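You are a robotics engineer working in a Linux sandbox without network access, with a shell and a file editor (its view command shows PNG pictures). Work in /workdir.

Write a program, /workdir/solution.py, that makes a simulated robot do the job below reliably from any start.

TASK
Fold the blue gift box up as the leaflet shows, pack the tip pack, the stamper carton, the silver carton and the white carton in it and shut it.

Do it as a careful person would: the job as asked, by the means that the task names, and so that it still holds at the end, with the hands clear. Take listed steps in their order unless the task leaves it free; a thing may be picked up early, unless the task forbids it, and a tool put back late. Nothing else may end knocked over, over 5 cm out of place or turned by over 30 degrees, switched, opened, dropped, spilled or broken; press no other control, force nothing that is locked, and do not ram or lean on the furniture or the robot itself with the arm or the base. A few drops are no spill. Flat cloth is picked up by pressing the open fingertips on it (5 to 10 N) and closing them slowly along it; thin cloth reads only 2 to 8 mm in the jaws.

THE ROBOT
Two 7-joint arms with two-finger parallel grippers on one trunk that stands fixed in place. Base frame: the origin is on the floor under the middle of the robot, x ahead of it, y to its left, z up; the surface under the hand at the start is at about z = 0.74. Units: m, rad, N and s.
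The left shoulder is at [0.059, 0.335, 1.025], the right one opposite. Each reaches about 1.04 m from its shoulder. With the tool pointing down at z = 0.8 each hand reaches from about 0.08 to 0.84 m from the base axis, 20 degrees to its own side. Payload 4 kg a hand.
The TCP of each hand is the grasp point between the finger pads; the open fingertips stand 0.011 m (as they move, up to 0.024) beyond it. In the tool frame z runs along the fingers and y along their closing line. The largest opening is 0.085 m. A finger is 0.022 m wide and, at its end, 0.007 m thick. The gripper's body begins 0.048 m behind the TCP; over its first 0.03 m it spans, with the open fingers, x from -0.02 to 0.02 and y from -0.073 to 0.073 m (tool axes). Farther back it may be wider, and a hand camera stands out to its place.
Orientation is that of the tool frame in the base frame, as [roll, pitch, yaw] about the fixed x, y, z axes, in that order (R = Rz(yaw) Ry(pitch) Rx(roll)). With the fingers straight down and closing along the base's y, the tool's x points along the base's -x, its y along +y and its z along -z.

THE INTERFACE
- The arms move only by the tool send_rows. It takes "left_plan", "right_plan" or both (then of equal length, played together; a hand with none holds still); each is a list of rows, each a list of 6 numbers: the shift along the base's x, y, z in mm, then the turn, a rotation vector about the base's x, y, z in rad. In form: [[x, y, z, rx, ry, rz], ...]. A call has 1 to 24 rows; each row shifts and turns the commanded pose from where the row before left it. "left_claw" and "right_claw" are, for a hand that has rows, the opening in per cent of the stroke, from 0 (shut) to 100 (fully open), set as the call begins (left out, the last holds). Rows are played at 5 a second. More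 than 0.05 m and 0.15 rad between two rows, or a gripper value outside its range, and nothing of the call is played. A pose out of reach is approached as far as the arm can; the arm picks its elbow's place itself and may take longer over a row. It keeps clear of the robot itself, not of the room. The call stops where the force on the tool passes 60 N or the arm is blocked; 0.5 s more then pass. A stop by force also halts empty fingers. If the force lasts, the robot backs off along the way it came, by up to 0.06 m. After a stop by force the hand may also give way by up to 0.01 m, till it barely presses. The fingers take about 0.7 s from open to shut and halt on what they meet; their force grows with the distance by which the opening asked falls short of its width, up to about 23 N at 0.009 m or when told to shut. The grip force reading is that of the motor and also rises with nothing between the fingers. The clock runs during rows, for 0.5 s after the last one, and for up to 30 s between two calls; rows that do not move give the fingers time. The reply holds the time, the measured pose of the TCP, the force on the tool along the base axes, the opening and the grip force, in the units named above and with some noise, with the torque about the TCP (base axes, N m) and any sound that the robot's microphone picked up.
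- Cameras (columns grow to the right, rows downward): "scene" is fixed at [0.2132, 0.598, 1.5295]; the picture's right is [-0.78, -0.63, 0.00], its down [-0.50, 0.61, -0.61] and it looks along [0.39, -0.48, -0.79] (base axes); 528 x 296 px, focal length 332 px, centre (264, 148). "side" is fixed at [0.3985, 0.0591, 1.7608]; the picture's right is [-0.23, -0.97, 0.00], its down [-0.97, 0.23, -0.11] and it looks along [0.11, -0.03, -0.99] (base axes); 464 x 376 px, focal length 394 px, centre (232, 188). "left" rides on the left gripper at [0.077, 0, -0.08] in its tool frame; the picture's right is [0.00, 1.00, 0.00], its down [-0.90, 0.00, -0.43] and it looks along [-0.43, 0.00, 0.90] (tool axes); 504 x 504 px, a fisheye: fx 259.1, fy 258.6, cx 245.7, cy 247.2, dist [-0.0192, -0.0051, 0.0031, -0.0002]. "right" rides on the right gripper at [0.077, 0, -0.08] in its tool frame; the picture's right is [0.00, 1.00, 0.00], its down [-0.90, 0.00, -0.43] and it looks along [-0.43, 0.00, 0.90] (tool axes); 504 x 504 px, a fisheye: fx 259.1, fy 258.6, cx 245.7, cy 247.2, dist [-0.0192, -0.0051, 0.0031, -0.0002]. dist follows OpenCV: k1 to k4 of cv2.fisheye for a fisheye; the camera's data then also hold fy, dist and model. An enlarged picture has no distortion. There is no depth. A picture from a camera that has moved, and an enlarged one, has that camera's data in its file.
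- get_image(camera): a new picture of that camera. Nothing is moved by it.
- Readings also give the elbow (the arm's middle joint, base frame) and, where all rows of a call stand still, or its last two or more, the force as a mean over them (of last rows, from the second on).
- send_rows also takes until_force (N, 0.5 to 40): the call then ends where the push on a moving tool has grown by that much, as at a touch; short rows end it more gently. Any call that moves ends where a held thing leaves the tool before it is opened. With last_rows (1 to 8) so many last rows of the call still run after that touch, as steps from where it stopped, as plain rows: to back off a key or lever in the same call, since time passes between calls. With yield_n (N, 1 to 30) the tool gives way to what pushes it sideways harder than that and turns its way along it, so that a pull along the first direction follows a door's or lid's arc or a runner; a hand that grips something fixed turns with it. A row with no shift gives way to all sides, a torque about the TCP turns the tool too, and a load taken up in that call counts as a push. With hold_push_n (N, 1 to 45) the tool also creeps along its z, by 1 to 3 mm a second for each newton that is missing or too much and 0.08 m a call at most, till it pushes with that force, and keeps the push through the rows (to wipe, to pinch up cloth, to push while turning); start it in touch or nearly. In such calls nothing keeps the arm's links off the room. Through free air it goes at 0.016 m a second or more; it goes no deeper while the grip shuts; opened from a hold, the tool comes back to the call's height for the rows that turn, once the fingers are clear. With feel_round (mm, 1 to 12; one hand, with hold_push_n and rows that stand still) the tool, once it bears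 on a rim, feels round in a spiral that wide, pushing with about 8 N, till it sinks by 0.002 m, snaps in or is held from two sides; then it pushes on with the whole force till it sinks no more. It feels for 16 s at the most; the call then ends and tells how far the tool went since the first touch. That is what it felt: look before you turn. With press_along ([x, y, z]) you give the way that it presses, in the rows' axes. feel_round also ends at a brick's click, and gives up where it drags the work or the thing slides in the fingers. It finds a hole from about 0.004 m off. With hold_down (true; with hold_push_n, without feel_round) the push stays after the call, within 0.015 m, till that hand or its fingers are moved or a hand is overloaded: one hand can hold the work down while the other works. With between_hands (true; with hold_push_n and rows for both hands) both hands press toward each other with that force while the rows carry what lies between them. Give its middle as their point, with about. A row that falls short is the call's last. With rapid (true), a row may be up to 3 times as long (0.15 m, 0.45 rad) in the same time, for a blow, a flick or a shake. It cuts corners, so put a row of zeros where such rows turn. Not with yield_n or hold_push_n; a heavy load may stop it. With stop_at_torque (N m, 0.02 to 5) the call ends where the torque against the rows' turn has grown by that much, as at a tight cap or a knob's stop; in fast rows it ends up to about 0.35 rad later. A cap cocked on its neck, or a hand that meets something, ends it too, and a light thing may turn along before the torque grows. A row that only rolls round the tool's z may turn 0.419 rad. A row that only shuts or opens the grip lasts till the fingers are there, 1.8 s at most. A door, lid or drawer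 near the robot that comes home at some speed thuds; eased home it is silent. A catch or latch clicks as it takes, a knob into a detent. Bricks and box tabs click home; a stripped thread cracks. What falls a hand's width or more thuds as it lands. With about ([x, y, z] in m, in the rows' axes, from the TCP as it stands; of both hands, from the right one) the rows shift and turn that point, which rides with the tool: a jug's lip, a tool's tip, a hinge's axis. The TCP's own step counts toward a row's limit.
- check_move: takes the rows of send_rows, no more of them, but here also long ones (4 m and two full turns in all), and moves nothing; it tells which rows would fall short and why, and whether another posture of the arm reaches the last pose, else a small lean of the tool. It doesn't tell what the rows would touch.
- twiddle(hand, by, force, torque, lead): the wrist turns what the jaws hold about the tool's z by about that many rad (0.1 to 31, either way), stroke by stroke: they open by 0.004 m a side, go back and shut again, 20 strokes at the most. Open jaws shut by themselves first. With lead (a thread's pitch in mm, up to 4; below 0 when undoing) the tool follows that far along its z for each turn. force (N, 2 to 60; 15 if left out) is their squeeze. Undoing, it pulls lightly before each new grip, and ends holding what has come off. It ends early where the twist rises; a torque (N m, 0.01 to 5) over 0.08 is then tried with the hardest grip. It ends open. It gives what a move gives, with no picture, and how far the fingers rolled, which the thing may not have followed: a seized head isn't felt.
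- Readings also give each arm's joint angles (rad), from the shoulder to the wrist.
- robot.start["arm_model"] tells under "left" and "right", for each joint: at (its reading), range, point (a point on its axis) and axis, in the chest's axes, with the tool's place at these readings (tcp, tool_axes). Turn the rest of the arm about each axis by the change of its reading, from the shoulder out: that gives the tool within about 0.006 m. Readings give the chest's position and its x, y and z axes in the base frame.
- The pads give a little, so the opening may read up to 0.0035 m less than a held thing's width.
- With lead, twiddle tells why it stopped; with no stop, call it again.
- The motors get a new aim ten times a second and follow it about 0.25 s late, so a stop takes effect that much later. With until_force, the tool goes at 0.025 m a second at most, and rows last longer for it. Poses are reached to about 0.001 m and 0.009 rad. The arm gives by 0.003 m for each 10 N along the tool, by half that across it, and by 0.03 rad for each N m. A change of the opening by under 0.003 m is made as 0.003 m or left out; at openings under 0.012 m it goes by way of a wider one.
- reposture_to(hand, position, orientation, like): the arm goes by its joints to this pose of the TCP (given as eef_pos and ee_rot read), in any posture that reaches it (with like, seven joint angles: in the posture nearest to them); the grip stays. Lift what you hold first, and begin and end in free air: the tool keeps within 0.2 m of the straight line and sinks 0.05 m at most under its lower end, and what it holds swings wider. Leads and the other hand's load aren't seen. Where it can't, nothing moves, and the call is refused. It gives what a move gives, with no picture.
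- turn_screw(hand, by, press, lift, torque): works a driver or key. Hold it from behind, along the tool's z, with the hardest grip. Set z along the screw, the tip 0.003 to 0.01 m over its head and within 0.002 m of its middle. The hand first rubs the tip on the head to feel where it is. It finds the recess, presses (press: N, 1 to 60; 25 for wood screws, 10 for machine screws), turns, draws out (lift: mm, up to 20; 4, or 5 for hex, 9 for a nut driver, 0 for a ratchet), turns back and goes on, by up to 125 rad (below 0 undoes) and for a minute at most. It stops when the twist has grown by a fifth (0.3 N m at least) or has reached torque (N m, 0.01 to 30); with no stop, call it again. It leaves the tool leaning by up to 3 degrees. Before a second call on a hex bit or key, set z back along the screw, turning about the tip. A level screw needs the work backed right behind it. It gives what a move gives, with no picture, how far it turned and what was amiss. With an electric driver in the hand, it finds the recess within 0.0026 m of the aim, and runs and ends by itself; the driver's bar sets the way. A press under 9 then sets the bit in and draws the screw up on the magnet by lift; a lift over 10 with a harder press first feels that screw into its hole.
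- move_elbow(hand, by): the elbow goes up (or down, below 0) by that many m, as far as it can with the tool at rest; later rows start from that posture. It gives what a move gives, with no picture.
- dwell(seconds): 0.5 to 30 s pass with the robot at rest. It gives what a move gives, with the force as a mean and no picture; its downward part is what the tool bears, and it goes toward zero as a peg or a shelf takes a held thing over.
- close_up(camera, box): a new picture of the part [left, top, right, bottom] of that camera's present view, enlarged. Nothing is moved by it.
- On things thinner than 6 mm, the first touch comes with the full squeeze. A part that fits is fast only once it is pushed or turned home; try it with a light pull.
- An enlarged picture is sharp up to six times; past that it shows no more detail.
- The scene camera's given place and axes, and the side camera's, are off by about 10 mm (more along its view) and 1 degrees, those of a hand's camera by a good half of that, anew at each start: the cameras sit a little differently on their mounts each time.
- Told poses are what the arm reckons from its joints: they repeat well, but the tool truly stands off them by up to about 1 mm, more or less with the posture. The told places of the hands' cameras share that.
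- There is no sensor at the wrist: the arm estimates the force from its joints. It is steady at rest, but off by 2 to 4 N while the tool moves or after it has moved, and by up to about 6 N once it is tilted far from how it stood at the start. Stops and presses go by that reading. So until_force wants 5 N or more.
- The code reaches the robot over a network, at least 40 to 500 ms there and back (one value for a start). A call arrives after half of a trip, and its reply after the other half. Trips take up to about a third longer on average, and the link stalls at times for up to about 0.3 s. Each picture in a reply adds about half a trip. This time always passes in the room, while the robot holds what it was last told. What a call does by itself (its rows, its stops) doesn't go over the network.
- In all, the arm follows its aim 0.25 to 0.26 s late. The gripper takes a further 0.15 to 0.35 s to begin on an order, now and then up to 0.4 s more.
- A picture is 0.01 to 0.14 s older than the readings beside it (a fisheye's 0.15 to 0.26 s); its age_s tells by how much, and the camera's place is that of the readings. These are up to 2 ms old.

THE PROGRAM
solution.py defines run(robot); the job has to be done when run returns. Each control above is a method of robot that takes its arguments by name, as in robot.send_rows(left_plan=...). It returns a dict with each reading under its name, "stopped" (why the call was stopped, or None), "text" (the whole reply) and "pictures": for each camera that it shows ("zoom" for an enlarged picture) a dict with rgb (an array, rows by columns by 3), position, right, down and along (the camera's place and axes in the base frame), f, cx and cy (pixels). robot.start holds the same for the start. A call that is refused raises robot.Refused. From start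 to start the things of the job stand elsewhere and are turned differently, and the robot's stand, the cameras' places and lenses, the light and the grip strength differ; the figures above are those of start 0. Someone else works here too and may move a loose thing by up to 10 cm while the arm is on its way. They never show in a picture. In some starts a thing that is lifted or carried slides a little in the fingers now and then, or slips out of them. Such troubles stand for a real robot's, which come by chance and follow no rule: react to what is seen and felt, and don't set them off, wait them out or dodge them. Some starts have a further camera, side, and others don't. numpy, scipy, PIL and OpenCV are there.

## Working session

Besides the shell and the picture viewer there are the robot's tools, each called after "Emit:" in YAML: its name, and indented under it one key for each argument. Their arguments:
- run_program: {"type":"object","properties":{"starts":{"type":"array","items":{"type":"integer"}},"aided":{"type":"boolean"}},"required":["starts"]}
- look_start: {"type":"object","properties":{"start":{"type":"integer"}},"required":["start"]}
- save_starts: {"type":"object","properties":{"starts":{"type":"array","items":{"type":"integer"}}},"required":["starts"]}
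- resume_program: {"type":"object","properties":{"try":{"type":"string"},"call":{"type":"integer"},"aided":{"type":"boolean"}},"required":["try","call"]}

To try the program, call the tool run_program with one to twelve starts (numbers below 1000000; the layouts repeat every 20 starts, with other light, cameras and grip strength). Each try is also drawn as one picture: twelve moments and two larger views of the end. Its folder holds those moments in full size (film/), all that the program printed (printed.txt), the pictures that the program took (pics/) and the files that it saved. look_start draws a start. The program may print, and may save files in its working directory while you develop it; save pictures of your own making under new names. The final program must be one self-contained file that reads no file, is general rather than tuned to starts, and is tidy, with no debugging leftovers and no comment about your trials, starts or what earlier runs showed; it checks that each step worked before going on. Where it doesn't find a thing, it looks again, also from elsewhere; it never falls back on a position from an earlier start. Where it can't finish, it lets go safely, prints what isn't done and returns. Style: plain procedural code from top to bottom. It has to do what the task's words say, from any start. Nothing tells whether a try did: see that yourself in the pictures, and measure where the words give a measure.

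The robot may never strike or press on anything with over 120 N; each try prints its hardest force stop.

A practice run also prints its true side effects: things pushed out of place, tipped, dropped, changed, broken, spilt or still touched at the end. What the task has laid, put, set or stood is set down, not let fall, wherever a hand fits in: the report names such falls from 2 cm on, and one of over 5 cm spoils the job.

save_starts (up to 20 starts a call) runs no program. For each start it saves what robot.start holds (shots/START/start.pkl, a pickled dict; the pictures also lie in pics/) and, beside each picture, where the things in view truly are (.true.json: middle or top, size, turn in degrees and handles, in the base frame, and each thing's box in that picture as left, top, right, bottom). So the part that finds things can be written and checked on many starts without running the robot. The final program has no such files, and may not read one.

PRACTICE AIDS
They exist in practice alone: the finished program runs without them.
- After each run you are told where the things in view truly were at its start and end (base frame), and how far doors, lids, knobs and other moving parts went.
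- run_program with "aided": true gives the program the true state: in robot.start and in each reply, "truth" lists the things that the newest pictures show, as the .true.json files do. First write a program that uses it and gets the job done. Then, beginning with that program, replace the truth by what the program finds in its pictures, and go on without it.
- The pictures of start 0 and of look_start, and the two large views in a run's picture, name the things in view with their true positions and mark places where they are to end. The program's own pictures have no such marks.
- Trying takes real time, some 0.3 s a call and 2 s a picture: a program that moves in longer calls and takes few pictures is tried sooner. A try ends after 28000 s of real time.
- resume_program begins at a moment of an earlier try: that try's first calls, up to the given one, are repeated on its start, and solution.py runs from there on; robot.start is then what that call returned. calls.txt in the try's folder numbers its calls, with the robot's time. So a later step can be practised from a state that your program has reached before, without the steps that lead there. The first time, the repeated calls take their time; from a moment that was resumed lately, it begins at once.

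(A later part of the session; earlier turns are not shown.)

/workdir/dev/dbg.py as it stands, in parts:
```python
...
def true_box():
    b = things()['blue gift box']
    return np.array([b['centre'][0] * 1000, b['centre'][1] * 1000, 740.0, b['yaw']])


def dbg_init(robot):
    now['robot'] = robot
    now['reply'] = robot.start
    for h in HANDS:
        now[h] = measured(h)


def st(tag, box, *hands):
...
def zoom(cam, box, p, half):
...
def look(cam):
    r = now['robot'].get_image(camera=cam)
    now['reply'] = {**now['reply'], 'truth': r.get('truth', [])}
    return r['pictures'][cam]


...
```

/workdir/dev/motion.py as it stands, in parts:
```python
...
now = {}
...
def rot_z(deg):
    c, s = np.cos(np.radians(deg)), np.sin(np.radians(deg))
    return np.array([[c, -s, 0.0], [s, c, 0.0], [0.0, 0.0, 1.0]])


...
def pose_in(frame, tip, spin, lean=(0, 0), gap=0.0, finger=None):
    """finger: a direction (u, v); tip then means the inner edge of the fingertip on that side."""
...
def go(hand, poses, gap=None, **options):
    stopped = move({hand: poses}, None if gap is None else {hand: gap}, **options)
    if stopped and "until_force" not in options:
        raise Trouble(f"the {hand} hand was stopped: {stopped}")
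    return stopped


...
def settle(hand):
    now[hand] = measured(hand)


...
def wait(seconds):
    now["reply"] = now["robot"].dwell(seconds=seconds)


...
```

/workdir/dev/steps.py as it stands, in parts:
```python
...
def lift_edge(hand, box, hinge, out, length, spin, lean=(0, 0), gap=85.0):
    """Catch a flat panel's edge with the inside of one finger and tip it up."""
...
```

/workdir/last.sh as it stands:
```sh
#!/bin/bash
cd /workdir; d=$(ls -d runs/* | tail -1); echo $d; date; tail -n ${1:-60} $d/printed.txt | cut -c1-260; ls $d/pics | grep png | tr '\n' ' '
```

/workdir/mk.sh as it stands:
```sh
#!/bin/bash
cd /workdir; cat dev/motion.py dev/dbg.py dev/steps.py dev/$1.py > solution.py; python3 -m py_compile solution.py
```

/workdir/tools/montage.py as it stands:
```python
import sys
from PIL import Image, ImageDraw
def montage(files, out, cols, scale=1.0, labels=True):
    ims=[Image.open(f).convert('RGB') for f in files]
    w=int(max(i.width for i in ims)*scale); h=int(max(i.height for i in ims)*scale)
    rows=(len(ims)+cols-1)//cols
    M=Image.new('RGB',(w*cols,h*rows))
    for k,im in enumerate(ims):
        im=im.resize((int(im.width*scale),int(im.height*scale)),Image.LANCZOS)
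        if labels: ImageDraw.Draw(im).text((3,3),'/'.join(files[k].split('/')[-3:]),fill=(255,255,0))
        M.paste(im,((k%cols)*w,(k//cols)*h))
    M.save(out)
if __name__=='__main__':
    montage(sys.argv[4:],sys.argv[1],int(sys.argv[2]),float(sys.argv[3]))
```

```bash
cd /workdir && ./last.sh 100 | head -36
```

```text
runs/018_start1
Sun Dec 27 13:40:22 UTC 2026
    left 0.35 0.31 0.36 1.78 -0.13 1.07 -1.38 [ 184.   291.  1425.1]
    right 0.53 0.49 0.05 1.64 -0.64 0.81 -1.78 [ 233.  -235.  1397.1]
    left 0.35 0.31 0.36 1.78 -0.13 1.07 -1.38 [ 184.   291.  1425.1]
    right 0.53 0.49 0.05 1.64 -0.64 0.81 -1.78 [ 233.  -236.1 1397. ]
10.9
27s edge l:[-85.   10.    2.1] e[-8.7 -0.   0.2] F[-9.1  2.   5.6] g85.8 |  box[1. 1. 1.] 0 t0
30s up l:[-67.8  11.3  36.8] e[-7.3  1.3  0.1] F[-7.8  2.9  5.7] g85.8 | LS=47 box[3. 1. 1.] 0 t0
38s over l:[-18.    9.5  32.1] e[-0.9 -0.5  0.8] F[0.1 1.4 2.8] g85.1 r:[ 17.9 -32.9   8.3] e[ 3.   2.2 -1.5] F[-5.7 -6.2 33.5] g63.7 | LS=122 box[3. 1. 1.] 0 t0
41s rest | LS=71 box[3. 2. 1.] 0 t0
59s edge l:[88.1 12.7  5.2] e[11.7  2.7  3.8] F[21.5  1.5  1.3] g85.8 | LS=71 RS=4 box[1. 4. 1.] 1 t0
62s up l:[68.  12.6 41.3] e[7.4 2.6 5.1] F[10.8  3.1  5.4] g85.8 | LS=71 RS=55 box[1. 4. 1.] 1 t0
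70s over l:[17.3 10.6 31.2] e[ 0.2  0.6 -0.1] F[3.1 0.7 3.5] g85.1 r:[-14.6 -32.4   8.1] e[ 0.6  2.7 -1.3] F[-5.8 -6.8 34.1] g62.6 | LS=71 RS=132 box[1. 4. 1.] 1 t0
73s rest | LS=71 RS=76 box[2. 4. 1.] 0 t0
    left 0.46 0.77 0.30 1.42 -0.25 1.04 -1.54 [ 327.1  205.1 1324.8]
    right 0.54 0.91 -0.16 1.62 -0.85 0.36 -1.53 [ 348.1 -163.  1283. ]
82s ear15 l:[88.7 95.4  8. ] e[ 0.5 -0.3 -1. ] F[ 4.5 -1.5  0.4] g0.0 | LS=71 RS=86 rbe=20 box[2. 5. 1.] 0 t0
83s ear45 l:[70.4 93.4  7.7] e[ 0.3 -0.1 -2.4] F[ 3.6  0.6 -0.4] g0.0 | LS=71 RS=87 rbe=57 box[2. 5. 1.] 0 t0
84s ear90 l:[50.9 73.9 18. ] e[-0.1 -0.3 -2. ] F[3.2 1.4 0.4] g0.0 | LS=71 RS=80 rbe=101 box[2. 5. 1.] 0 t0
86s ear150 l:[59.6 38.5 18. ] e[ 0.3 -0.2 -2. ] F[ 1.2  0.7 -1.2] g0.0 | LS=71 RS=72 rbe=154 box[2. 5. 1.] 0 t0
94s rest | LS=71 RS=72 rbe=89 box[2. 5. 1.] 0 t0
99s ear15 l:[-88.   95.2   7.7] e[ 0.2 -0.5 -1.3] F[1.7 1.3 2.7] g0.0 | LS=85 RS=72 lbe=9 box[3. 5. 1.] 0 t0
100s ear45 l:[-70.5  93.8   7.3] e[-0.3  0.4 -2.8] F[0.6 0.3 0.3] g0.0 | LS=86 RS=72 lbe=48 box[3. 5. 1.] 0 t0
101s ear90 l:[-50.2  74.4  18.5] e[ 0.9  0.1 -1.5] F[ 1.6  1.  -0.5] g0.0 | LS=77 RS=72 lbe=102 rbe=89 box[3. 5. 1.] 0 t0
103s ear150 l:[-59.3  39.2  18.5] e[ 0.2  0.5 -1.5] F[3.2 1.1 1.2] g0.0 | LS=65 RS=72 lbe=159 rbe=89 box[3. 5. 1.] 0 t0
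110s rest | LS=64 RS=72 lbe=93 rbe=89 box[3. 5. 1.] 0 t0
129s ear15 r:[ 89.5 -95.3   9.2] e[1.2 0.4 0.2] F[ 2.2 -0.6 -2.1] g0.0 | LS=64 RS=84 rfe=15 lbe=92 rbe=89 box[3. 5. 1.] 0 t0
131s ear45 r:[ 71.2 -93.7   9.8] e[ 1.  -0.2 -0.3] F[ 0.  -2.6 -1.4] g0.0 | LS=64 RS=83 rfe=43 lbe=92 rbe=89 box[3. 5. 1.] 0 t0
133s ear90 r:[ 51.9 -74.4  19.9] e[ 0.8 -0.1 -0.1] F[-1.  -1.1 -1.8] g0.0 | LS=64 RS=80 rfe=83 lbe=92 rbe=89 box[3. 5. 1.] 0 t0
135s ear150 r:[ 60.  -37.8  20. ] e[0.5 0.9 0. ] F[-1.1 -1.1 -1.2] g0.0 | LS=64 RS=72 rfe=145 lbe=92 rbe=89 box[3. 5. 1.] 0 t0
142s rest | LS=64 RS=71 rfe=83 lbe=92 rbe=89 box[3. 5. 1.] 0 t0
146s ear15 r:[-87.4 -95.4   8.4] e[ 0.8  0.2 -0.6] F[-0.8 -1.9 -1.6] g0.0 | LS=81 RS=71 lfe=11 rfe=83 lbe=92 rbe=89 box[4. 6. 1.] 0 t0
148s ear45 r:[-68.9 -93.8   9.2] e[ 1.2 -0.3 -0.9] F[-1.5 -0.2 -0.3] g0.0 | LS=82 RS=71 lfe=37 rfe=83 lbe=92 rbe=89 box[4. 6. 1.] 0 t0
149s ear90 r:[-50.2 -74.5  19.8] e[ 0.8 -0.3 -0.2] F[-0.9 -0.2 -1.1] g0.0 | LS=76 RS=71 lfe=82 rfe=83 lbe=92 rbe=89 box[4. 6. 1.] 0 t0
151s ear150 r:[-58.4 -38.9  19.8] e[ 1.  -0.3 -0.2] F[ 1.4 -0.   0.3] g0.0 | LS=66 RS=71 lfe=150 rfe=83 lbe=92 rbe=89 box[4. 6. 1.] 0 t0
```

```bash
cd /workdir && tail -4 runs/018_start1/calls.txt; cat > dev/e5.py <<'E'


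def run(robot):
    dbg_init(robot)
    zoom('side', np.array([509, 179, 740, -7.0]), [0, -60, 20], 100)
    box = true_box(); print(box)
    at = lift_edge('right', box, (0, -118), (0, -1), 48.5, 0)
    for v, z in ((-128, 46), (-116, 54), (-104, 58), (-92, 60)):
        go('right', [at(-118 - v, z)], pace=6.0)
        st('push', box, 'right')
    zoom('scene', box, [0, -60, 40], 110)
    wait(3)
    go('right', [at(0, 56), at(30, 40), at(55, 30)], pace=15.0)
    zoom('side', box, [0, -60, 20], 100)
    st('rest', box, 'right')
    go('right', [at(55, 100)])
    go('right', [pose_in(box, [0, -200, 90], 0, (0, -45), 35, (0, 1))], 35)
    go('right', [pose_in(box, [0, -170, 32], 0, (0, -45), 35, (0, 1))])
    zoom('scene', box, [0, -100, 40], 110)
E
./mk.sh e5
```

```text
75 150.6 s send_rows
76 155.4 s dwell
77 157.8 s send_rows
78 158.1 s close_up
```

Emit:
resume_program:
  try: "018_start1"
  call: 77
  aided: true

```text
start 1: the program ran to its end; ended at 187 s after 20 calls; force stops 0; side effects: gift box is still touched; picture: runs/019_start1/film.png
truly, at the start (base frame, m): blue gift box middle [0.504, 0.174, 0.741], turned -7.0 degrees; tip pack middle [0.504, -0.108, 0.756], turned 167.0 degrees; blue gift box inside top [0.504, 0.176, 0.743], turned -7.0 degrees; stamper carton middle [0.491, -0.18, 0.76], turned 170.0 degrees; silver carton middle [0.48, -0.247, 0.759], turned 168.0 degrees; white carton middle [0.469, -0.31, 0.759], turned 169.0 degrees; blue gift box back wall middle [0.514, 0.264, 0.741], turned to -0.0 degrees (shut 90.0, open 0.0); blue gift box left side middle [0.399, 0.186, 0.741], turned to -0.0 degrees (shut 90.0, open 0.0); blue gift box left back ear middle [0.409, 0.276, 0.741], turned to 0.0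 degrees (shut 90.0, open 0.0); blue gift box right side middle [0.609, 0.162, 0.741], turned to -0.0 degrees (shut 90.0, open 0.0); blue gift box right back ear middle [0.619, 0.251, 0.741], turned to 0.0 degrees (shut 90.0, open 0.0); blue gift box front wall middle [0.493, 0.084, 0.741], turned to -0.0 degrees (shut 90.0, open 0.0); blue gift box lid middle [0.524, 0.349, 0.741], turned to -0.0 degrees (shut 90.0, open 0.0); blue gift box wall top middle [0.49, 0.057, 0.741], turned to -0.0 degrees (shut 90.0, open 0.0); blue gift box left front ear middle [0.388, 0.094, 0.741], turned to -0.0 degrees (shut 90.0, open 0.0); blue gift box left lid wing middle [0.43, 0.363, 0.741], turned to 0.0 degrees (shut 90.0, open 0.0)
truly, at the end (base frame, m): blue gift box middle [0.51, 0.18, 0.741], turned -7.0 degrees; tip pack middle [0.504, -0.108, 0.756], turned 167.0 degrees; blue gift box inside top [0.511, 0.182, 0.743], turned -7.0 degrees; stamper carton middle [0.491, -0.18, 0.76], turned 170.0 degrees; silver carton middle [0.48, -0.247, 0.759], turned 168.0 degrees; white carton middle [0.469, -0.31, 0.759], turned 169.0 degrees; blue gift box inner wall middle [0.494, 0.045, 0.762], turned to 49.9 degrees (shut 90.0, open 0.0); blue gift box back wall middle [0.521, 0.27, 0.741], turned to 0.2 degrees (shut 90.0, open 0.0); blue gift box left back ear middle [0.451, 0.25, 0.775], turned to 92.5 degrees (shut 90.0, open 0.0); blue gift box right back ear middle [0.581, 0.236, 0.773], turned to 89.1 degrees (shut 90.0, open 0.0); blue gift box wall top middle [0.496, 0.063, 0.743], turned to -0.3 degrees (shut 90.0, open 0.0); blue gift box left side middle [0.419, 0.191, 0.763], turned to 64.6 degrees (shut 90.0, open 0.0); blue gift box right side middle [0.599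, 0.17, 0.764], turned to 70.9 degrees (shut 90.0, open 0.0); blue gift box left front ear middle [0.438, 0.123, 0.776], turned to 86.2 degrees (shut 90.0, open 0.0); blue gift box right front ear middle [0.564, 0.107, 0.774], turned to 83.2 degrees (shut 90.0, open 0.0); blue gift box front wall middle [0.5, 0.09, 0.742], turned to 1.9 degrees (shut 90.0, open 0.0)
truly, parts that move: blue gift box back wall turns from 90 (shut) to 0 (open) degrees: -0 at the start, -0 to 0.2 on the way, 0.2 at the end; blue gift box left side turns from 90 (shut) to 0 (open) degrees: -0 at the start, -0 to 122.2 on the way, 64.6 at the end; blue gift box left back ear turns from 90 (shut) to 0 (open) degrees: 0 at the start, 0 to 159.2 on the way, 92.5 at the end; blue gift box right side turns from 90 (shut) to 0 (open) degrees: -0 at the start, -0 to 131.5 on the way, 70.9 at the end; blue gift box right back ear turns from 90 (shut) to 0 (open) degrees: 0 at the start, 0 to 153.9 on the way, 89.1 at the end; blue gift box front wall turns from 90 (shut) to 0 (open) degrees: -0 at the start, -0.2 to 15.2 on the way, 1.9 at the end; blue gift box lid turns from 90 (shut) to 0 (open) degrees: -0 at the start, -0 to -0 on the way, -0 at the end; blue gift box wall top turns from 90 (shut) to 0 (open) degrees: -0 at the start, -0.3 to 12.4 on the way, -0.3 at the end
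[509. 179. 740.  -7.]
166s edge r:[   1.  -123.8    2.1] e[  1.  -10.5   0.5] F[ -1.3 -18.    7.3] g85.8 | LS=65 RS=71 lfe=86 rfe=83 lbe=92 rbe=89 box[0. 0. 1.] 0 t0
168s up r:[   2.1 -103.7   40.6] e[ 2.1 -6.3  3.8] F[ -1.9 -12.1   9. ] g85.8 | LS=65 RS=71 lfe=86 rfe=83 lbe=92 rbe=89 WT=12 IW=43 box[1. 1. 1.] 0 t0
170s push r:[  1.5 -87.5  48.7] e[ 1.4 -1.8  0.4] F[ 1.3 -3.2  1.2] g85.1 | LS=65 RS=71 lfe=86 rfe=83 lbe=92 rbe=89 FW=1 WT=12 IW=65 box[1. 1. 1.] 0 t0
171s push r:[  1.7 -74.8  56.8] e[ 1.7 -1.1  0.5] F[ 0.8 -2.7  1.4] g85.1 | LS=65 RS=71 lfe=86 rfe=83 lbe=92 rbe=89 FW=8 WT=12 IW=73 box[1. 1. 1.] 0 t0
173s push r:[  1.9 -62.6  59.9] e[ 1.9 -0.9 -0.4] F[ 1.1 -2.9  0.1] g85.1 | LS=65 RS=71 lfe=86 rfe=83 lbe=92 rbe=89 FW=13 WT=12 IW=82 box[1. 1. 1.] 0 t0
174s push r:[  1.5 -56.4  60.2] e[ 1.5 -6.8 -1.8] F[ -3.2 -14.3  -0.1] g84.3 | LS=65 RS=71 lfe=86 rfe=83 lbe=92 rbe=89 FW=15 WT=12 IW=88 box[1. 1. 1.] 0 t0
181s rest r:[   0.3 -129.6   33.4] e[0.3 1.  1.1] F[-1.8  0.4  0.5] g85.1 | LS=65 RS=71 lfe=86 rfe=83 lbe=92 rbe=89 FW=2 IW=50 box[1. 1. 1.] 0 t0
```

```bash
cd /workdir && d=$(ls -d runs/* | tail -1); python3 tools/montage.py view/a.png 2 1.5 $d/pics/*zoom.png; ls $d/pics
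```

```text
102_side.json
102_side.png
103_zoom.json
103_zoom.png
114_scene.json
114_scene.png
115_zoom.json
115_zoom.png
118_zoom.json
118_zoom.png
123_zoom.json
123_zoom.png
```

View /workdir/view/a.png

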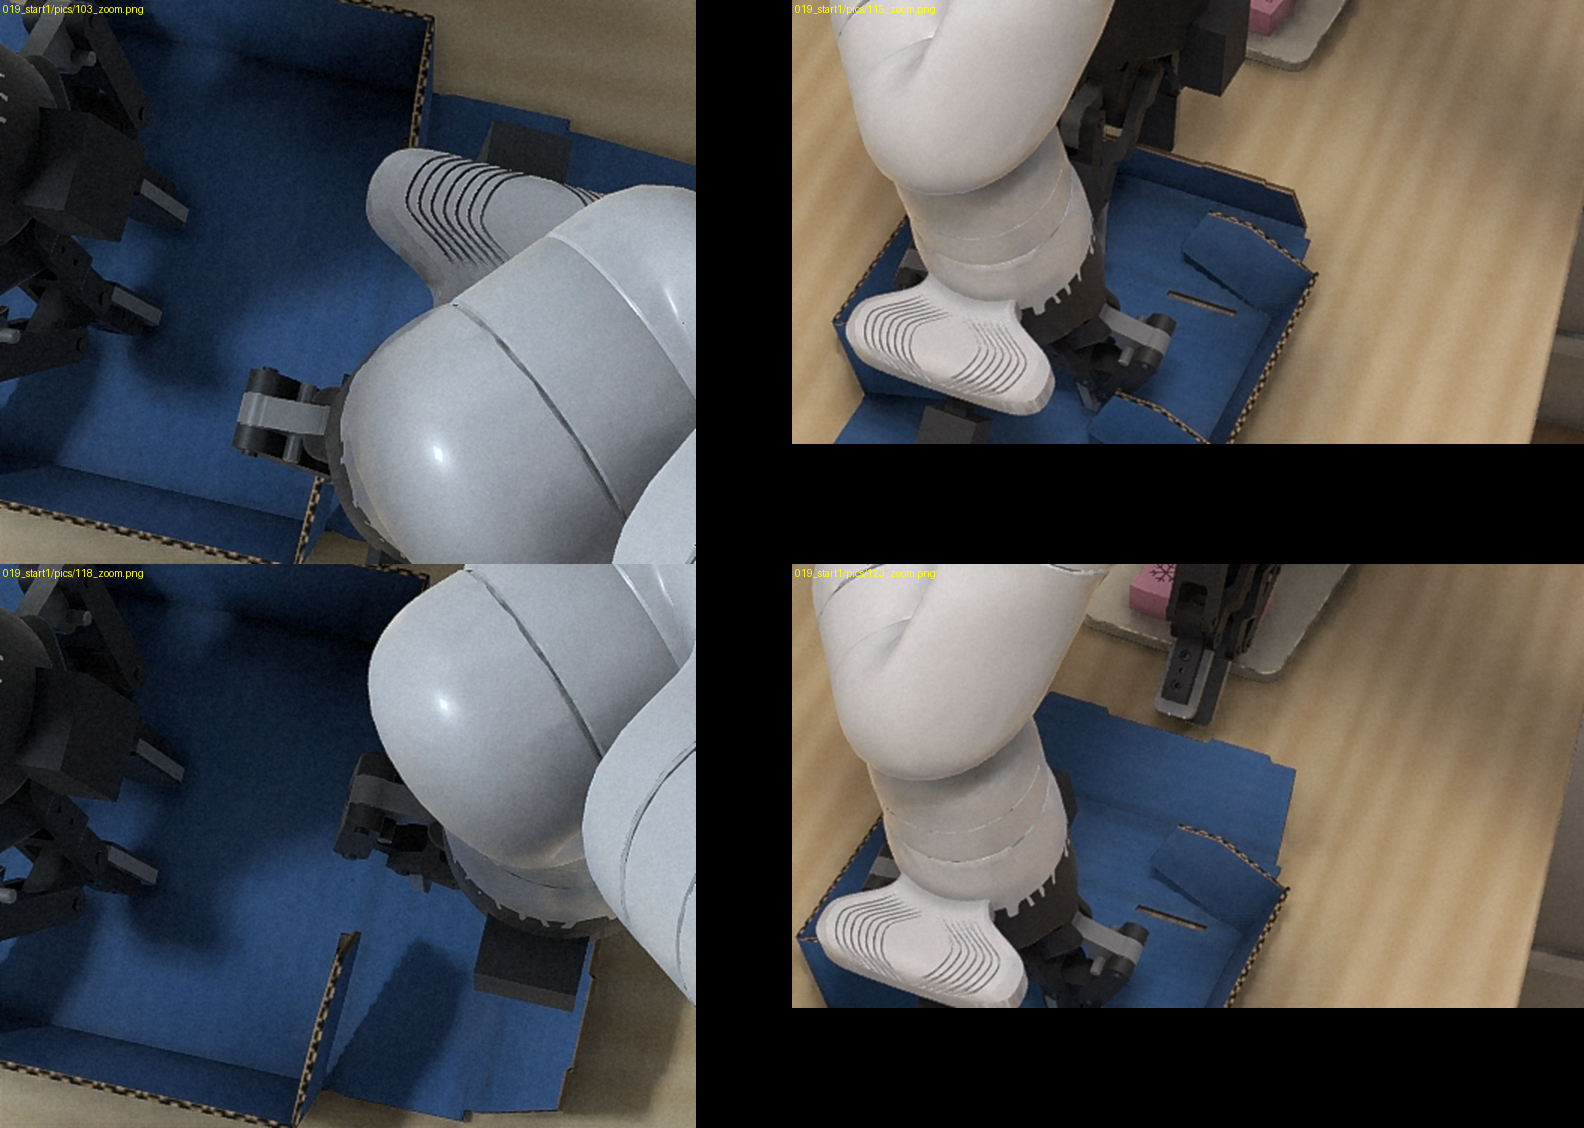

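```bash
cd /workdir
cat > dev/e5.py <<'E'


def run(robot):
    dbg_init(robot)
    zoom('side', np.array([509, 179, 740, -7.0]), [0, -60, 20], 100)
    box = true_box()
    at = lift_edge('right', box, (0, -118), (0, -1), 48.5, 0)
    go('right', [at(10, 46)], pace=6.0)
    wait(3)
    st('push', box, 'right')
    go('right', [at(30, 40), at(60, 30), at(60, 60)], pace=15.0)
    st('rest', box)
    box = true_box()
    P = lambda v, z, lean, gap=0: pose_in(box, [0, v, z], 0, (0, -lean), gap, (0, 1))
    go('right', [P(-180, 50, 45)], 0)
    go('right', [P(-175, 9, 45)])
    for v, z, lean in ((-133, 8, 45), (-122, 16, 45), (-105, 26, 40), (-96, 33, 35), (-76, 43, 25), (-75, 60, 20), (-68, 62, 20), (-62, 62, 20), (-56, 62, 20), (-48, 60, 15)):
        go('right', [P(v, z, lean)], pace=6.0)
        st('p', box, 'right')
    zoom('scene', box, [0, -60, 40], 90)
    look('left')
E
./mk.sh e5
```

```text
(no output)
```

Emit:
resume_program:
  try: "018_start1"
  call: 77
  aided: true

```text
start 1: the program ran to its end; ended at 195 s after 25 calls; force stops 0; side effects: gift box is still touched; gift box inner is still touched; picture: runs/020_start1/film.png
truly, at the start (base frame, m): blue gift box middle [0.504, 0.174, 0.741], turned -7.0 degrees; tip pack middle [0.504, -0.108, 0.756], turned 167.0 degrees; blue gift box inside top [0.504, 0.176, 0.743], turned -7.0 degrees; stamper carton middle [0.491, -0.18, 0.76], turned 170.0 degrees; silver carton middle [0.48, -0.247, 0.759], turned 168.0 degrees; white carton middle [0.469, -0.31, 0.759], turned 169.0 degrees; blue gift box back wall middle [0.514, 0.264, 0.741], turned to -0.0 degrees (shut 90.0, open 0.0); blue gift box left side middle [0.399, 0.186, 0.741], turned to -0.0 degrees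 (shut 90.0, open 0.0); blue gift box left back ear middle [0.409, 0.276, 0.741], turned to 0.0 degrees (shut 90.0, open 0.0); blue gift box right side middle [0.609, 0.162, 0.741], turned to -0.0 degrees (shut 90.0, open 0.0); blue gift box right back ear middle [0.619, 0.251, 0.741], turned to 0.0 degrees (shut 90.0, open 0.0); blue gift box front wall middle [0.493, 0.084, 0.741], turned to -0.0 degrees (shut 90.0, open 0.0); blue gift box lid middle [0.524, 0.349, 0.741], turned to -0.0 degrees (shut 90.0, open 0.0); blue gift box wall top middle [0.49, 0.057, 0.741], turned to -0.0 degrees (shut 90.0, open 0.0); blue gift box left front ear middle [0.388, 0.094, 0.741], turned to -0.0 degrees (shut 90.0, open 0.0); blue gift box left lid wing middle [0.43, 0.363, 0.741], turned to 0.0 degrees (shut 90.0, open 0.0)
truly, at the end (base frame, m): blue gift box middle [0.512, 0.182, 0.741], turned -6.0 degrees; tip pack middle [0.503, -0.108, 0.756], turned 167.0 degrees; blue gift box inside top [0.512, 0.183, 0.743], turned -6.0 degrees; stamper carton middle [0.491, -0.18, 0.76], turned 170.0 degrees; silver carton middle [0.48, -0.247, 0.759], turned 168.0 degrees; white carton middle [0.469, -0.31, 0.759], turned 169.0 degrees; blue gift box inner wall middle [0.507, 0.142, 0.804], turned to 47.4 degrees (shut 90.0, open 0.0); blue gift box wall top middle [0.505, 0.119, 0.793], turned to 19.6 degrees (shut 90.0, open 0.0); blue gift box front wall middle [0.504, 0.116, 0.766], turned to 92.4 degrees (shut 90.0, open 0.0); blue gift box back wall middle [0.522, 0.272, 0.741], turned to 0.2 degrees (shut 90.0, open 0.0); blue gift box left back ear middle [0.453, 0.251, 0.774], turned to 92.5 degrees (shut 90.0, open 0.0); blue gift box right back ear middle [0.581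, 0.238, 0.772], turned to 89.1 degrees (shut 90.0, open 0.0); blue gift box left front ear middle [0.44, 0.137, 0.774], turned to 111.2 degrees (shut 90.0, open 0.0); blue gift box right front ear middle [0.567, 0.12, 0.773], turned to 105.2 degrees (shut 90.0, open 0.0); blue gift box left side middle [0.421, 0.192, 0.764], turned to 67.0 degrees (shut 90.0, open 0.0); blue gift box right side middle [0.6, 0.172, 0.764], turned to 72.4 degrees (shut 90.0, open 0.0)
truly, parts that move: blue gift box back wall turns from 90 (shut) to 0 (open) degrees: -0 at the start, -0 to 0.2 on the way, 0.2 at the end; blue gift box left side turns from 90 (shut) to 0 (open) degrees: -0 at the start, -0 to 67 on the way, 67 at the end; blue gift box left back ear turns from 90 (shut) to 0 (open) degrees: 0 at the start, 0 to 92.5 on the way, 92.5 at the end; blue gift box right side turns from 90 (shut) to 0 (open) degrees: -0 at the start, -0 to 72.4 on the way, 72.4 at the end; blue gift box right back ear turns from 90 (shut) to 0 (open) degrees: 0 at the start, 0 to 89.1 on the way, 89.1 at the end; blue gift box front wall turns from 90 (shut) to 0 (open) degrees: -0 at the start, -0.2 to 92.5 on the way, 92.4 at the end; blue gift box lid turns from 90 (shut) to 0 (open) degrees: -0 at the start, -0 to -0 on the way, -0 at the end; blue gift box wall top turns from 90 (shut) to 0 (open) degrees: -0 at the start, -0 to 34.2 on the way, 19.6 at the end
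166s edge r:[   0.7 -124.     2.2] e[  0.8 -10.7   0.2] F[ -3.  -16.9   7.3] g85.8 | LS=65 RS=71 lfe=86 rfe=83 lbe=92 rbe=89 box[0. 0. 1.] 0 t0
168s up r:[   1.8 -103.3   41.1] e[ 1.8 -6.   3.9] F[ -2.1 -11.9   8.9] g85.8 | LS=65 RS=71 lfe=86 rfe=83 lbe=92 rbe=89 WT=13 IW=42 box[1. 1. 1.] 0 t0
174s push r:[  1.7 -87.6  48.6] e[ 1.6 -1.9  0.3] F[ 0.6 -3.   1.2] g85.1 | LS=65 RS=71 lfe=86 rfe=83 lbe=92 rbe=89 WT=13 IW=65 box[1. 1. 1.] 0 t0
176s rest | LS=65 RS=71 lfe=86 rfe=83 lbe=92 rbe=89 WT=2 IW=35 box[1. 1. 1.] 0 t0
181s p r:[  -0.1 -134.     8. ] e[-0.1 -0.8  0.1] F[-3.4 -1.7 -1.5] g0.0 | LS=65 RS=71 lfe=86 rfe=83 lbe=92 rbe=89 FW=7 WT=5 IW=45 box[0. 0. 1.] 0 t0
183s p r:[  -0.1 -125.2   15.7] e[-0.1 -3.  -0.1] F[-4.4 -7.5 -1. ] g0.0 | LS=65 RS=71 lfe=86 rfe=83 lbe=92 rbe=89 FW=11 WT=12 IW=64 box[0. 0. 1.] 0 t0
184s p r:[   1.2 -114.4   28.8] e[ 1.1 -9.2  3. ] F[ -4.1 -19.7   7.7] g0.0 | LS=65 RS=71 lfe=86 rfe=83 lbe=92 rbe=89 FW=25 WT=16 IW=76 box[1. 1. 1.] 1 t0
186s p r:[   1.5 -103.6   40.4] e[ 1.5 -7.4  7.5] F[ -5.4 -17.5  11.7] g0.0 | LS=65 RS=71 lfe=86 rfe=83 lbe=92 rbe=89 FW=40 WT=23 IW=79 box[1. 2. 1.] 1 t0
188s p r:[  1.4 -74.9  55.5] e[ 1.3  1.  12.4] F[-3.1 -6.7 15.4] g0.0 | LS=65 RS=71 lfe=104 rfe=95 lbe=92 rbe=89 FW=73 WT=34 IW=55 box[1. 2. 1.] 1 t0
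189s p r:[  0.  -75.3  61.4] e[-0.1 -0.2  1.4] F[-1.  -3.  -0.9] g0.0 | LS=65 RS=71 lfe=86 rfe=83 lbe=92 rbe=89 FW=70 WT=21 IW=49 box[1. 2. 1.] 1 t0
191s p r:[  0.3 -68.9  63.1] e[ 0.2 -0.7  1.1] F[-0.5 -3.4  1. ] g0.0 | LS=65 RS=71 lfe=86 rfe=84 lbe=92 rbe=89 FW=75 WT=21 IW=49 box[1. 2. 1.] 1 t0
192s p r:[ -0.6 -62.4  63.3] e[-0.7 -0.3  1.3] F[-1.8 -2.7  1.2] g0.0 | LS=65 RS=71 lfe=93 rfe=88 lbe=92 rbe=89 FW=80 WT=21 IW=49 box[1. 2. 1.] 1 t0
193s p r:[ -0.5 -56.5  62.9] e[-0.6 -0.3  0.9] F[-3.1 -1.8  2.4] g0.0 | LS=65 RS=71 lfe=100 rfe=95 lbe=92 rbe=89 FW=85 WT=20 IW=48 box[1. 2. 1.] 1 t0
194s p r:[  0.2 -47.8  62.1] e[0.2 0.2 2.1] F[-2.8 -2.6  3.4] g0.0 | LS=67 RS=72 lfe=111 rfe=105 lbe=92 rbe=89 FW=92 WT=20 IW=47 box[2. 2. 1.] 1 t0
```

```bash
cd /workdir && d=$(ls -d runs/* | tail -1); python3 tools/montage.py view/a.png 2 1.5 $(ls $d/pics/*.png | tail -2); ls $d/pics; tail -3 $d/calls.txt
```

```text
103_side.json
103_side.png
104_zoom.json
104_zoom.png
128_scene.json
128_scene.png
129_zoom.json
129_zoom.png
130_left.json
130_left.png
100 194.2 s get_image
101 194.7 s close_up
102 195.1 s get_image
```

View /workdir/view/a.png

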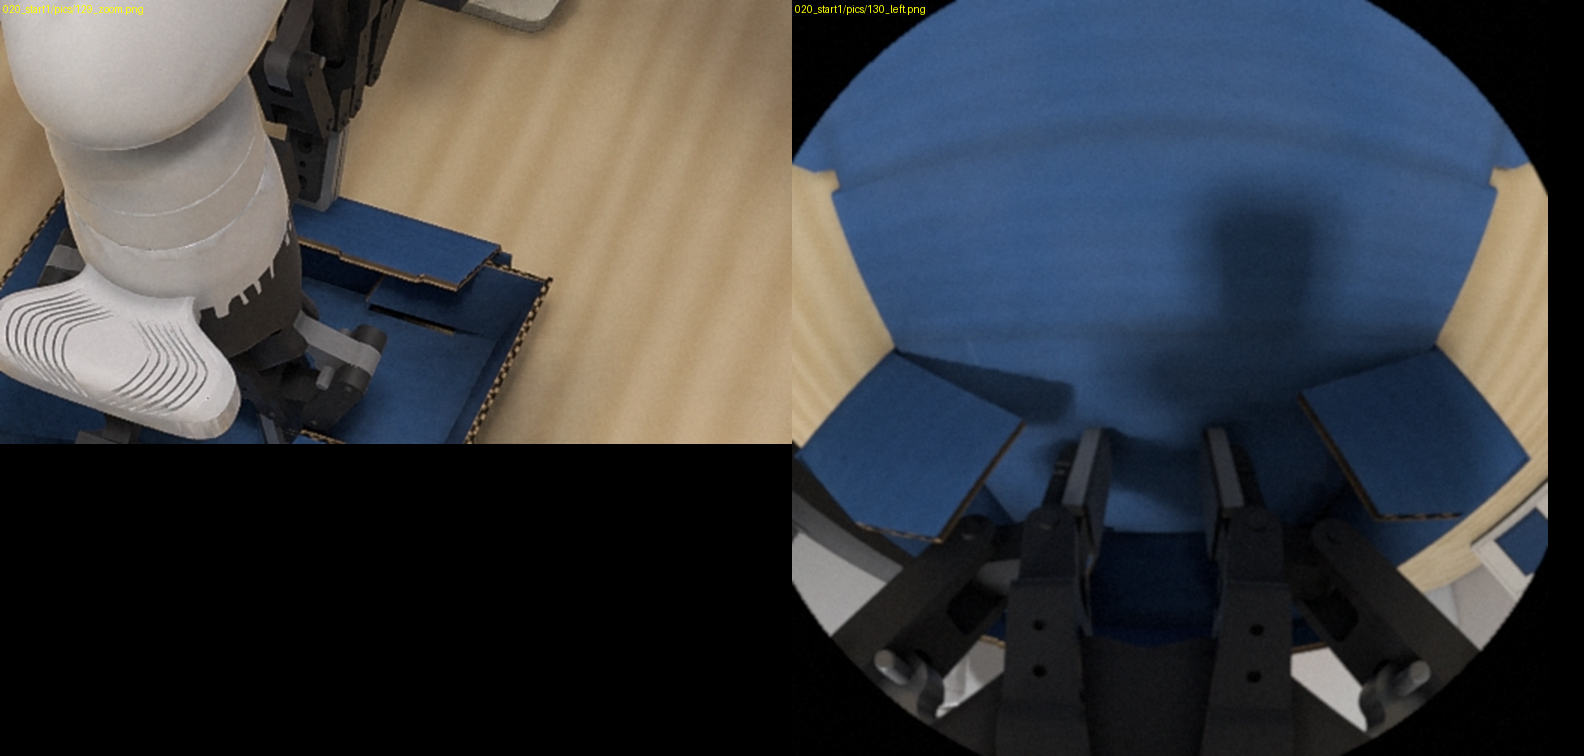

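```bash
cd /workdir && cat > dev/e5.py <<'E'


def run(robot):
    dbg_init(robot)
    zoom('side', np.array([509, 179, 740, -7.0]), [0, -60, 20], 100)
    box = true_box()
    P = lambda v, z, gap: pose_in(box, [0, v, z], 0, (0, 0), gap, (0, -1))
    go('right', [P(-66, 63, 34)], 34, pace=3.0, turn_pace=3.0)
    st('p', box, 'right')
    for v, z, gap in ((-66, 54, 34), (-68.5, 46, 34), (-68.5, 38, 34), (-68.5, 30, 34), (-68.5, 24, 34), (-68.5, 24, 26), (-68.5, 24, 18), (-68.5, 24, 12)):
        go('right', [P(v, z, gap)], gap, pace=3.0, rest=2)
        st('p', box, 'right')
    zoom('scene', box, [0, -60, 40], 90)
    go('right', [P(-68.5, 24, 9)], 0, pace=3.0, rest=4)
    st('shut', box, 'right')
    print(now['reply']['text'][-600:])
    look('right')
E
./mk.sh e5
```

```text
(no output)
```

Emit:
resume_program:
  try: "020_start1"
  call: 99
  aided: true

```text
start 1: the program ran to its end; ended at 215 s after 15 calls; force stops 0; side effects: gift box is still touched; gift box roll is still touched; gift box inner is still touched; picture: runs/021_start1/film.png
truly, at the start (base frame, m): blue gift box middle [0.504, 0.174, 0.741], turned -7.0 degrees; tip pack middle [0.504, -0.108, 0.756], turned 167.0 degrees; blue gift box inside top [0.504, 0.176, 0.743], turned -7.0 degrees; stamper carton middle [0.491, -0.18, 0.76], turned 170.0 degrees; silver carton middle [0.48, -0.247, 0.759], turned 168.0 degrees; white carton middle [0.469, -0.31, 0.759], turned 169.0 degrees; blue gift box back wall middle [0.514, 0.264, 0.741], turned to -0.0 degrees (shut 90.0, open 0.0); blue gift box left side middle [0.399, 0.186, 0.741], turned to -0.0 degrees (shut 90.0, open 0.0); blue gift box left back ear middle [0.409, 0.276, 0.741], turned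 to 0.0 degrees (shut 90.0, open 0.0); blue gift box right side middle [0.609, 0.162, 0.741], turned to -0.0 degrees (shut 90.0, open 0.0); blue gift box right back ear middle [0.619, 0.251, 0.741], turned to 0.0 degrees (shut 90.0, open 0.0); blue gift box front wall middle [0.493, 0.084, 0.741], turned to -0.0 degrees (shut 90.0, open 0.0); blue gift box lid middle [0.524, 0.349, 0.741], turned to -0.0 degrees (shut 90.0, open 0.0); blue gift box wall top middle [0.49, 0.057, 0.741], turned to -0.0 degrees (shut 90.0, open 0.0); blue gift box left front ear middle [0.388, 0.094, 0.741], turned to -0.0 degrees (shut 90.0, open 0.0); blue gift box left lid wing middle [0.43, 0.363, 0.741], turned to 0.0 degrees (shut 90.0, open 0.0)
truly, at the end (base frame, m): blue gift box middle [0.512, 0.181, 0.741], turned -6.0 degrees; tip pack middle [0.503, -0.108, 0.756], turned 167.0 degrees; blue gift box inside top [0.513, 0.183, 0.743], turned -6.0 degrees; stamper carton middle [0.491, -0.18, 0.76], turned 170.0 degrees; silver carton middle [0.48, -0.247, 0.759], turned 168.0 degrees; white carton middle [0.469, -0.31, 0.759], turned 169.0 degrees; blue gift box wall top middle [0.506, 0.12, 0.792], turned to 32.6 degrees (shut 90.0, open 0.0); blue gift box inner wall middle [0.508, 0.145, 0.792], turned to 60.6 degrees (shut 90.0, open 0.0); blue gift box front wall middle [0.505, 0.116, 0.766], turned to 93.2 degrees (shut 90.0, open 0.0); blue gift box left back ear middle [0.462, 0.249, 0.769], turned to 92.5 degrees (shut 90.0, open 0.0); blue gift box back wall middle [0.522, 0.272, 0.741], turned to 0.3 degrees (shut 90.0, open 0.0); blue gift box right back ear middle [0.577, 0.238, 0.769], turned to 89.1 degrees (shut 90.0, open 0.0); blue gift box right front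 ear middle [0.565, 0.125, 0.769], turned to 116.8 degrees (shut 90.0, open 0.0); blue gift box left front ear middle [0.447, 0.142, 0.768], turned to 126.4 degrees (shut 90.0, open 0.0); blue gift box left side middle [0.428, 0.191, 0.765], turned to 82.7 degrees (shut 90.0, open 0.0); blue gift box right side middle [0.597, 0.172, 0.765], turned to 82.4 degrees (shut 90.0, open 0.0)
truly, parts that move: blue gift box back wall turns from 90 (shut) to 0 (open) degrees: -0 at the start, -0 to 0.3 on the way, 0.3 at the end; blue gift box left side turns from 90 (shut) to 0 (open) degrees: -0 at the start, -0 to 82.7 on the way, 82.7 at the end; blue gift box left back ear turns from 90 (shut) to 0 (open) degrees: 0 at the start, 0 to 92.5 on the way, 92.5 at the end; blue gift box right side turns from 90 (shut) to 0 (open) degrees: -0 at the start, -0 to 82.4 on the way, 82.4 at the end; blue gift box right back ear turns from 90 (shut) to 0 (open) degrees: 0 at the start, 0 to 89.1 on the way, 89.1 at the end; blue gift box front wall turns from 90 (shut) to 0 (open) degrees: -0 at the start, -0.2 to 95.3 on the way, 93.2 at the end; blue gift box lid turns from 90 (shut) to 0 (open) degrees: -0 at the start, -0 to -0 on the way, -0 at the end; blue gift box wall top turns from 90 (shut) to 0 (open) degrees: -0 at the start, -0 to 34.2 on the way, 32.6 at the end
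197s p r:[ -0.8 -48.   65. ] e[-0.8  0.9  2. ] F[-1.8 -2.4  3.7] g34.3 | LS=70 RS=74 lfe=115 rfe=110 lbe=92 rbe=89 FW=95 WT=20 IW=49 box[0. 0. 1.] 0 t0
198s p r:[ -0.3 -45.7  62.2] e[-0.4  2.8  8.1] F[-3.4 -3.7 10.8] g35.3 | LS=71 RS=74 lfe=117 rfe=111 lbe=92 rbe=89 FW=95 WT=20 IW=52 box[0. 0. 1.] 0 t0
200s p r:[ -0.3 -45.1  60. ] e[-0.5  5.6 13.8] F[-3.6 -2.1 16.9] g36.0 | LS=72 RS=75 lfe=118 rfe=112 lbe=92 rbe=89 FW=95 WT=20 IW=55 box[ 0. -1.  1.] 0 t0
202s p r:[ -0.2 -42.9  57.3] e[-0.4  7.3 19. ] F[-6.  -3.4 23.9] g36.7 | LS=73 RS=76 lfe=119 rfe=112 lbe=92 rbe=89 FW=95 WT=20 IW=58 box[ 0. -1.  1.] 0 t0
204s p r:[  0.4 -43.6  55.6] e[ 0.2  6.8 25.3] F[-8.1 -6.5 32.5] g36.4 | LS=75 RS=77 lfe=122 rfe=114 lbe=92 rbe=89 FW=95 WT=22 IW=59 box[ 0. -1.  1.] 0 t0
206s p r:[  0.6 -43.7  54. ] e[ 0.4  6.7 29.6] F[-10.1  -9.9  39.1] g37.1 | LS=77 RS=78 lfe=123 rfe=115 lbe=92 rbe=89 FW=95 WT=25 IW=59 box[ 0. -1.  1.] 0 t0
208s p r:[  1.1 -46.9  53.8] e[ 0.9  7.6 29.6] F[-7.5 -6.3 39. ] g28.0 | LS=80 RS=80 lfe=125 rfe=116 lbe=92 rbe=89 FW=94 WT=28 IW=60 box[ 0. -1.  1.] 0 t0
210s p r:[  1.2 -48.1  53.6] e[ 0.9 10.6 29.2] F[-6.3 -0.2 37.5] g26.2 | LS=81 RS=81 lfe=126 rfe=116 lbe=92 rbe=89 FW=94 WT=30 IW=60 box[ 0. -1.  1.] 0 t0
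212s p r:[  1.1 -50.6  53.7] e[ 0.9 11.1 29.4] F[-6.8 -0.2 39.3] g22.0 | LS=82 RS=82 lfe=126 rfe=116 lbe=92 rbe=89 FW=94 WT=30 IW=61 box[ 0. -1.  1.] 0 t0
215s shut r:[  1.6 -52.3  53.5] e[ 1.3 10.9 29.3] F[-6.9 -0.2 38.3] g18.9 | LS=82 RS=82 lfe=126 rfe=117 lbe=92 rbe=89 FW=93 WT=32 IW=61 box[ 0. -1.  1.] 0 t0
.805, -0.639, 0.686, -0.953]
left_elbow: [0.356, 0.3169, 1.3243]
right_eef_pos: [0.5077, 0.1291, 0.8176]
right_ee_rot: [-3.11, -0.013, -0.103]
right_wrist_force: [-6.9, 0.5, 38.3]
right_mean force: [-5.88, 1.07, 37.99]
right_wrist_torque: [0.28, -0.11, -0.14]
right_finger_gap: 0.0189
right_grasp_force: 22.7
right_joint angles: [0.824, 0.974, 0.082, 1.04, -0.091, 1.1, -0.841]
right_elbow: [0.3001, -0.078, 1.261]
right joints allow a turn about the tool's z of: [2.618, -4.363]
chest position: [-0.0014, -0.0004, 1.0249]
chest axes: [[1.0, 0.0, 0.0014], [0.0, 1.0, 0.0003], [-0.0014, -0.0003, 1.0]]
```

```bash
cd /workdir && d=$(ls -d runs/* | tail -1); python3 tools/montage.py view/a.png 2 1.5 $(ls $d/pics/*.png | tail -2); tail -3 $d/calls.txt
```

```text
112 212.7 s close_up
113 214.7 s send_rows
114 215.1 s get_image
```

View /workdir/view/a.png

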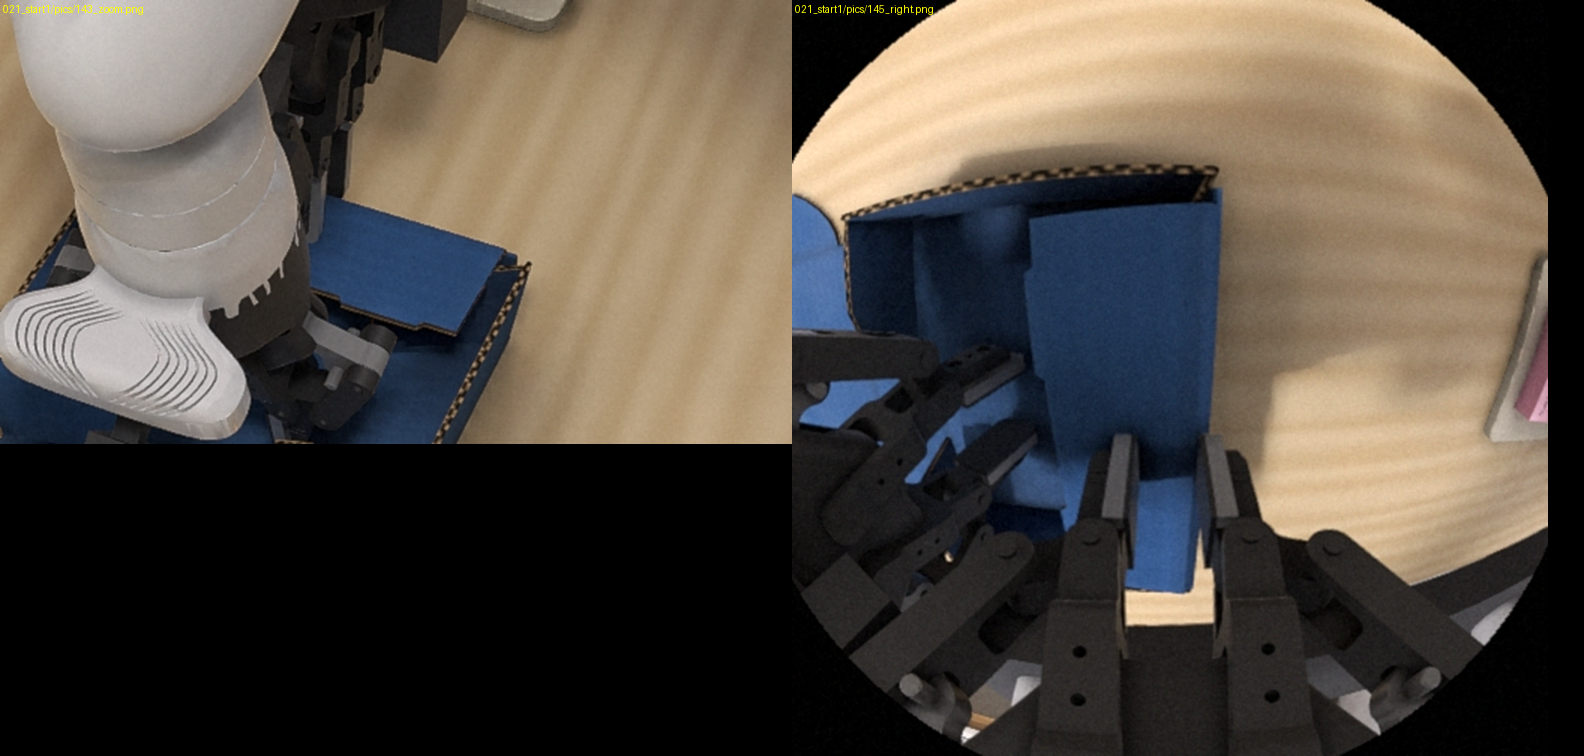

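```bash
cd /workdir
grep -n dwell runs/018_start1/calls.txt | head -3; cat > dev/e5.py <<'E'


def run(robot):
    dbg_init(robot)
    zoom('side', np.array([507, 175, 740, -7.0]), [-40, 0, 20], 130)
    box = true_box(); sign = -1
    at = lambda reach, height: pose_in(box, [sign * (81.5 + reach), 10, height], 90, (3 * sign, 0), 85, (sign, 0))
    arc = lambda a0, a1: [at(36 * np.cos(a) + 1.5 * np.sin(a), 1.5 + 36 * np.sin(a)) for a in np.radians(np.linspace(a0, a1, 8))]
    for n in (10, 20, 30, 42):
        go('left', [now['left']], rest=23, hold_push_n=n, press_along=list(rot_z(box[3]) @ [-sign * 0.45, 0, -0.9]))
        st(f'press {n}', box, 'left')
        go('left', [now['left']], rest=15, hold_push_n=n, press_along=list(rot_z(box[3]) @ [-sign * 0.45, 0, -0.9]))
        st(f'press {n}', box, 'left')
        if n == 42: zoom('scene', box, [-60, 0, 20], 110)
        settle('left')
        go('left', arc(135, 60), pace=10.0)
        st('rest', box, 'left')
        if n < 42: go('left', arc(60, 132), pace=10.0)
E
./mk.sh e5
```

```text
17:17 37.9 s dwell
32:32 69.6 s dwell
43:43 90.7 s dwell
```

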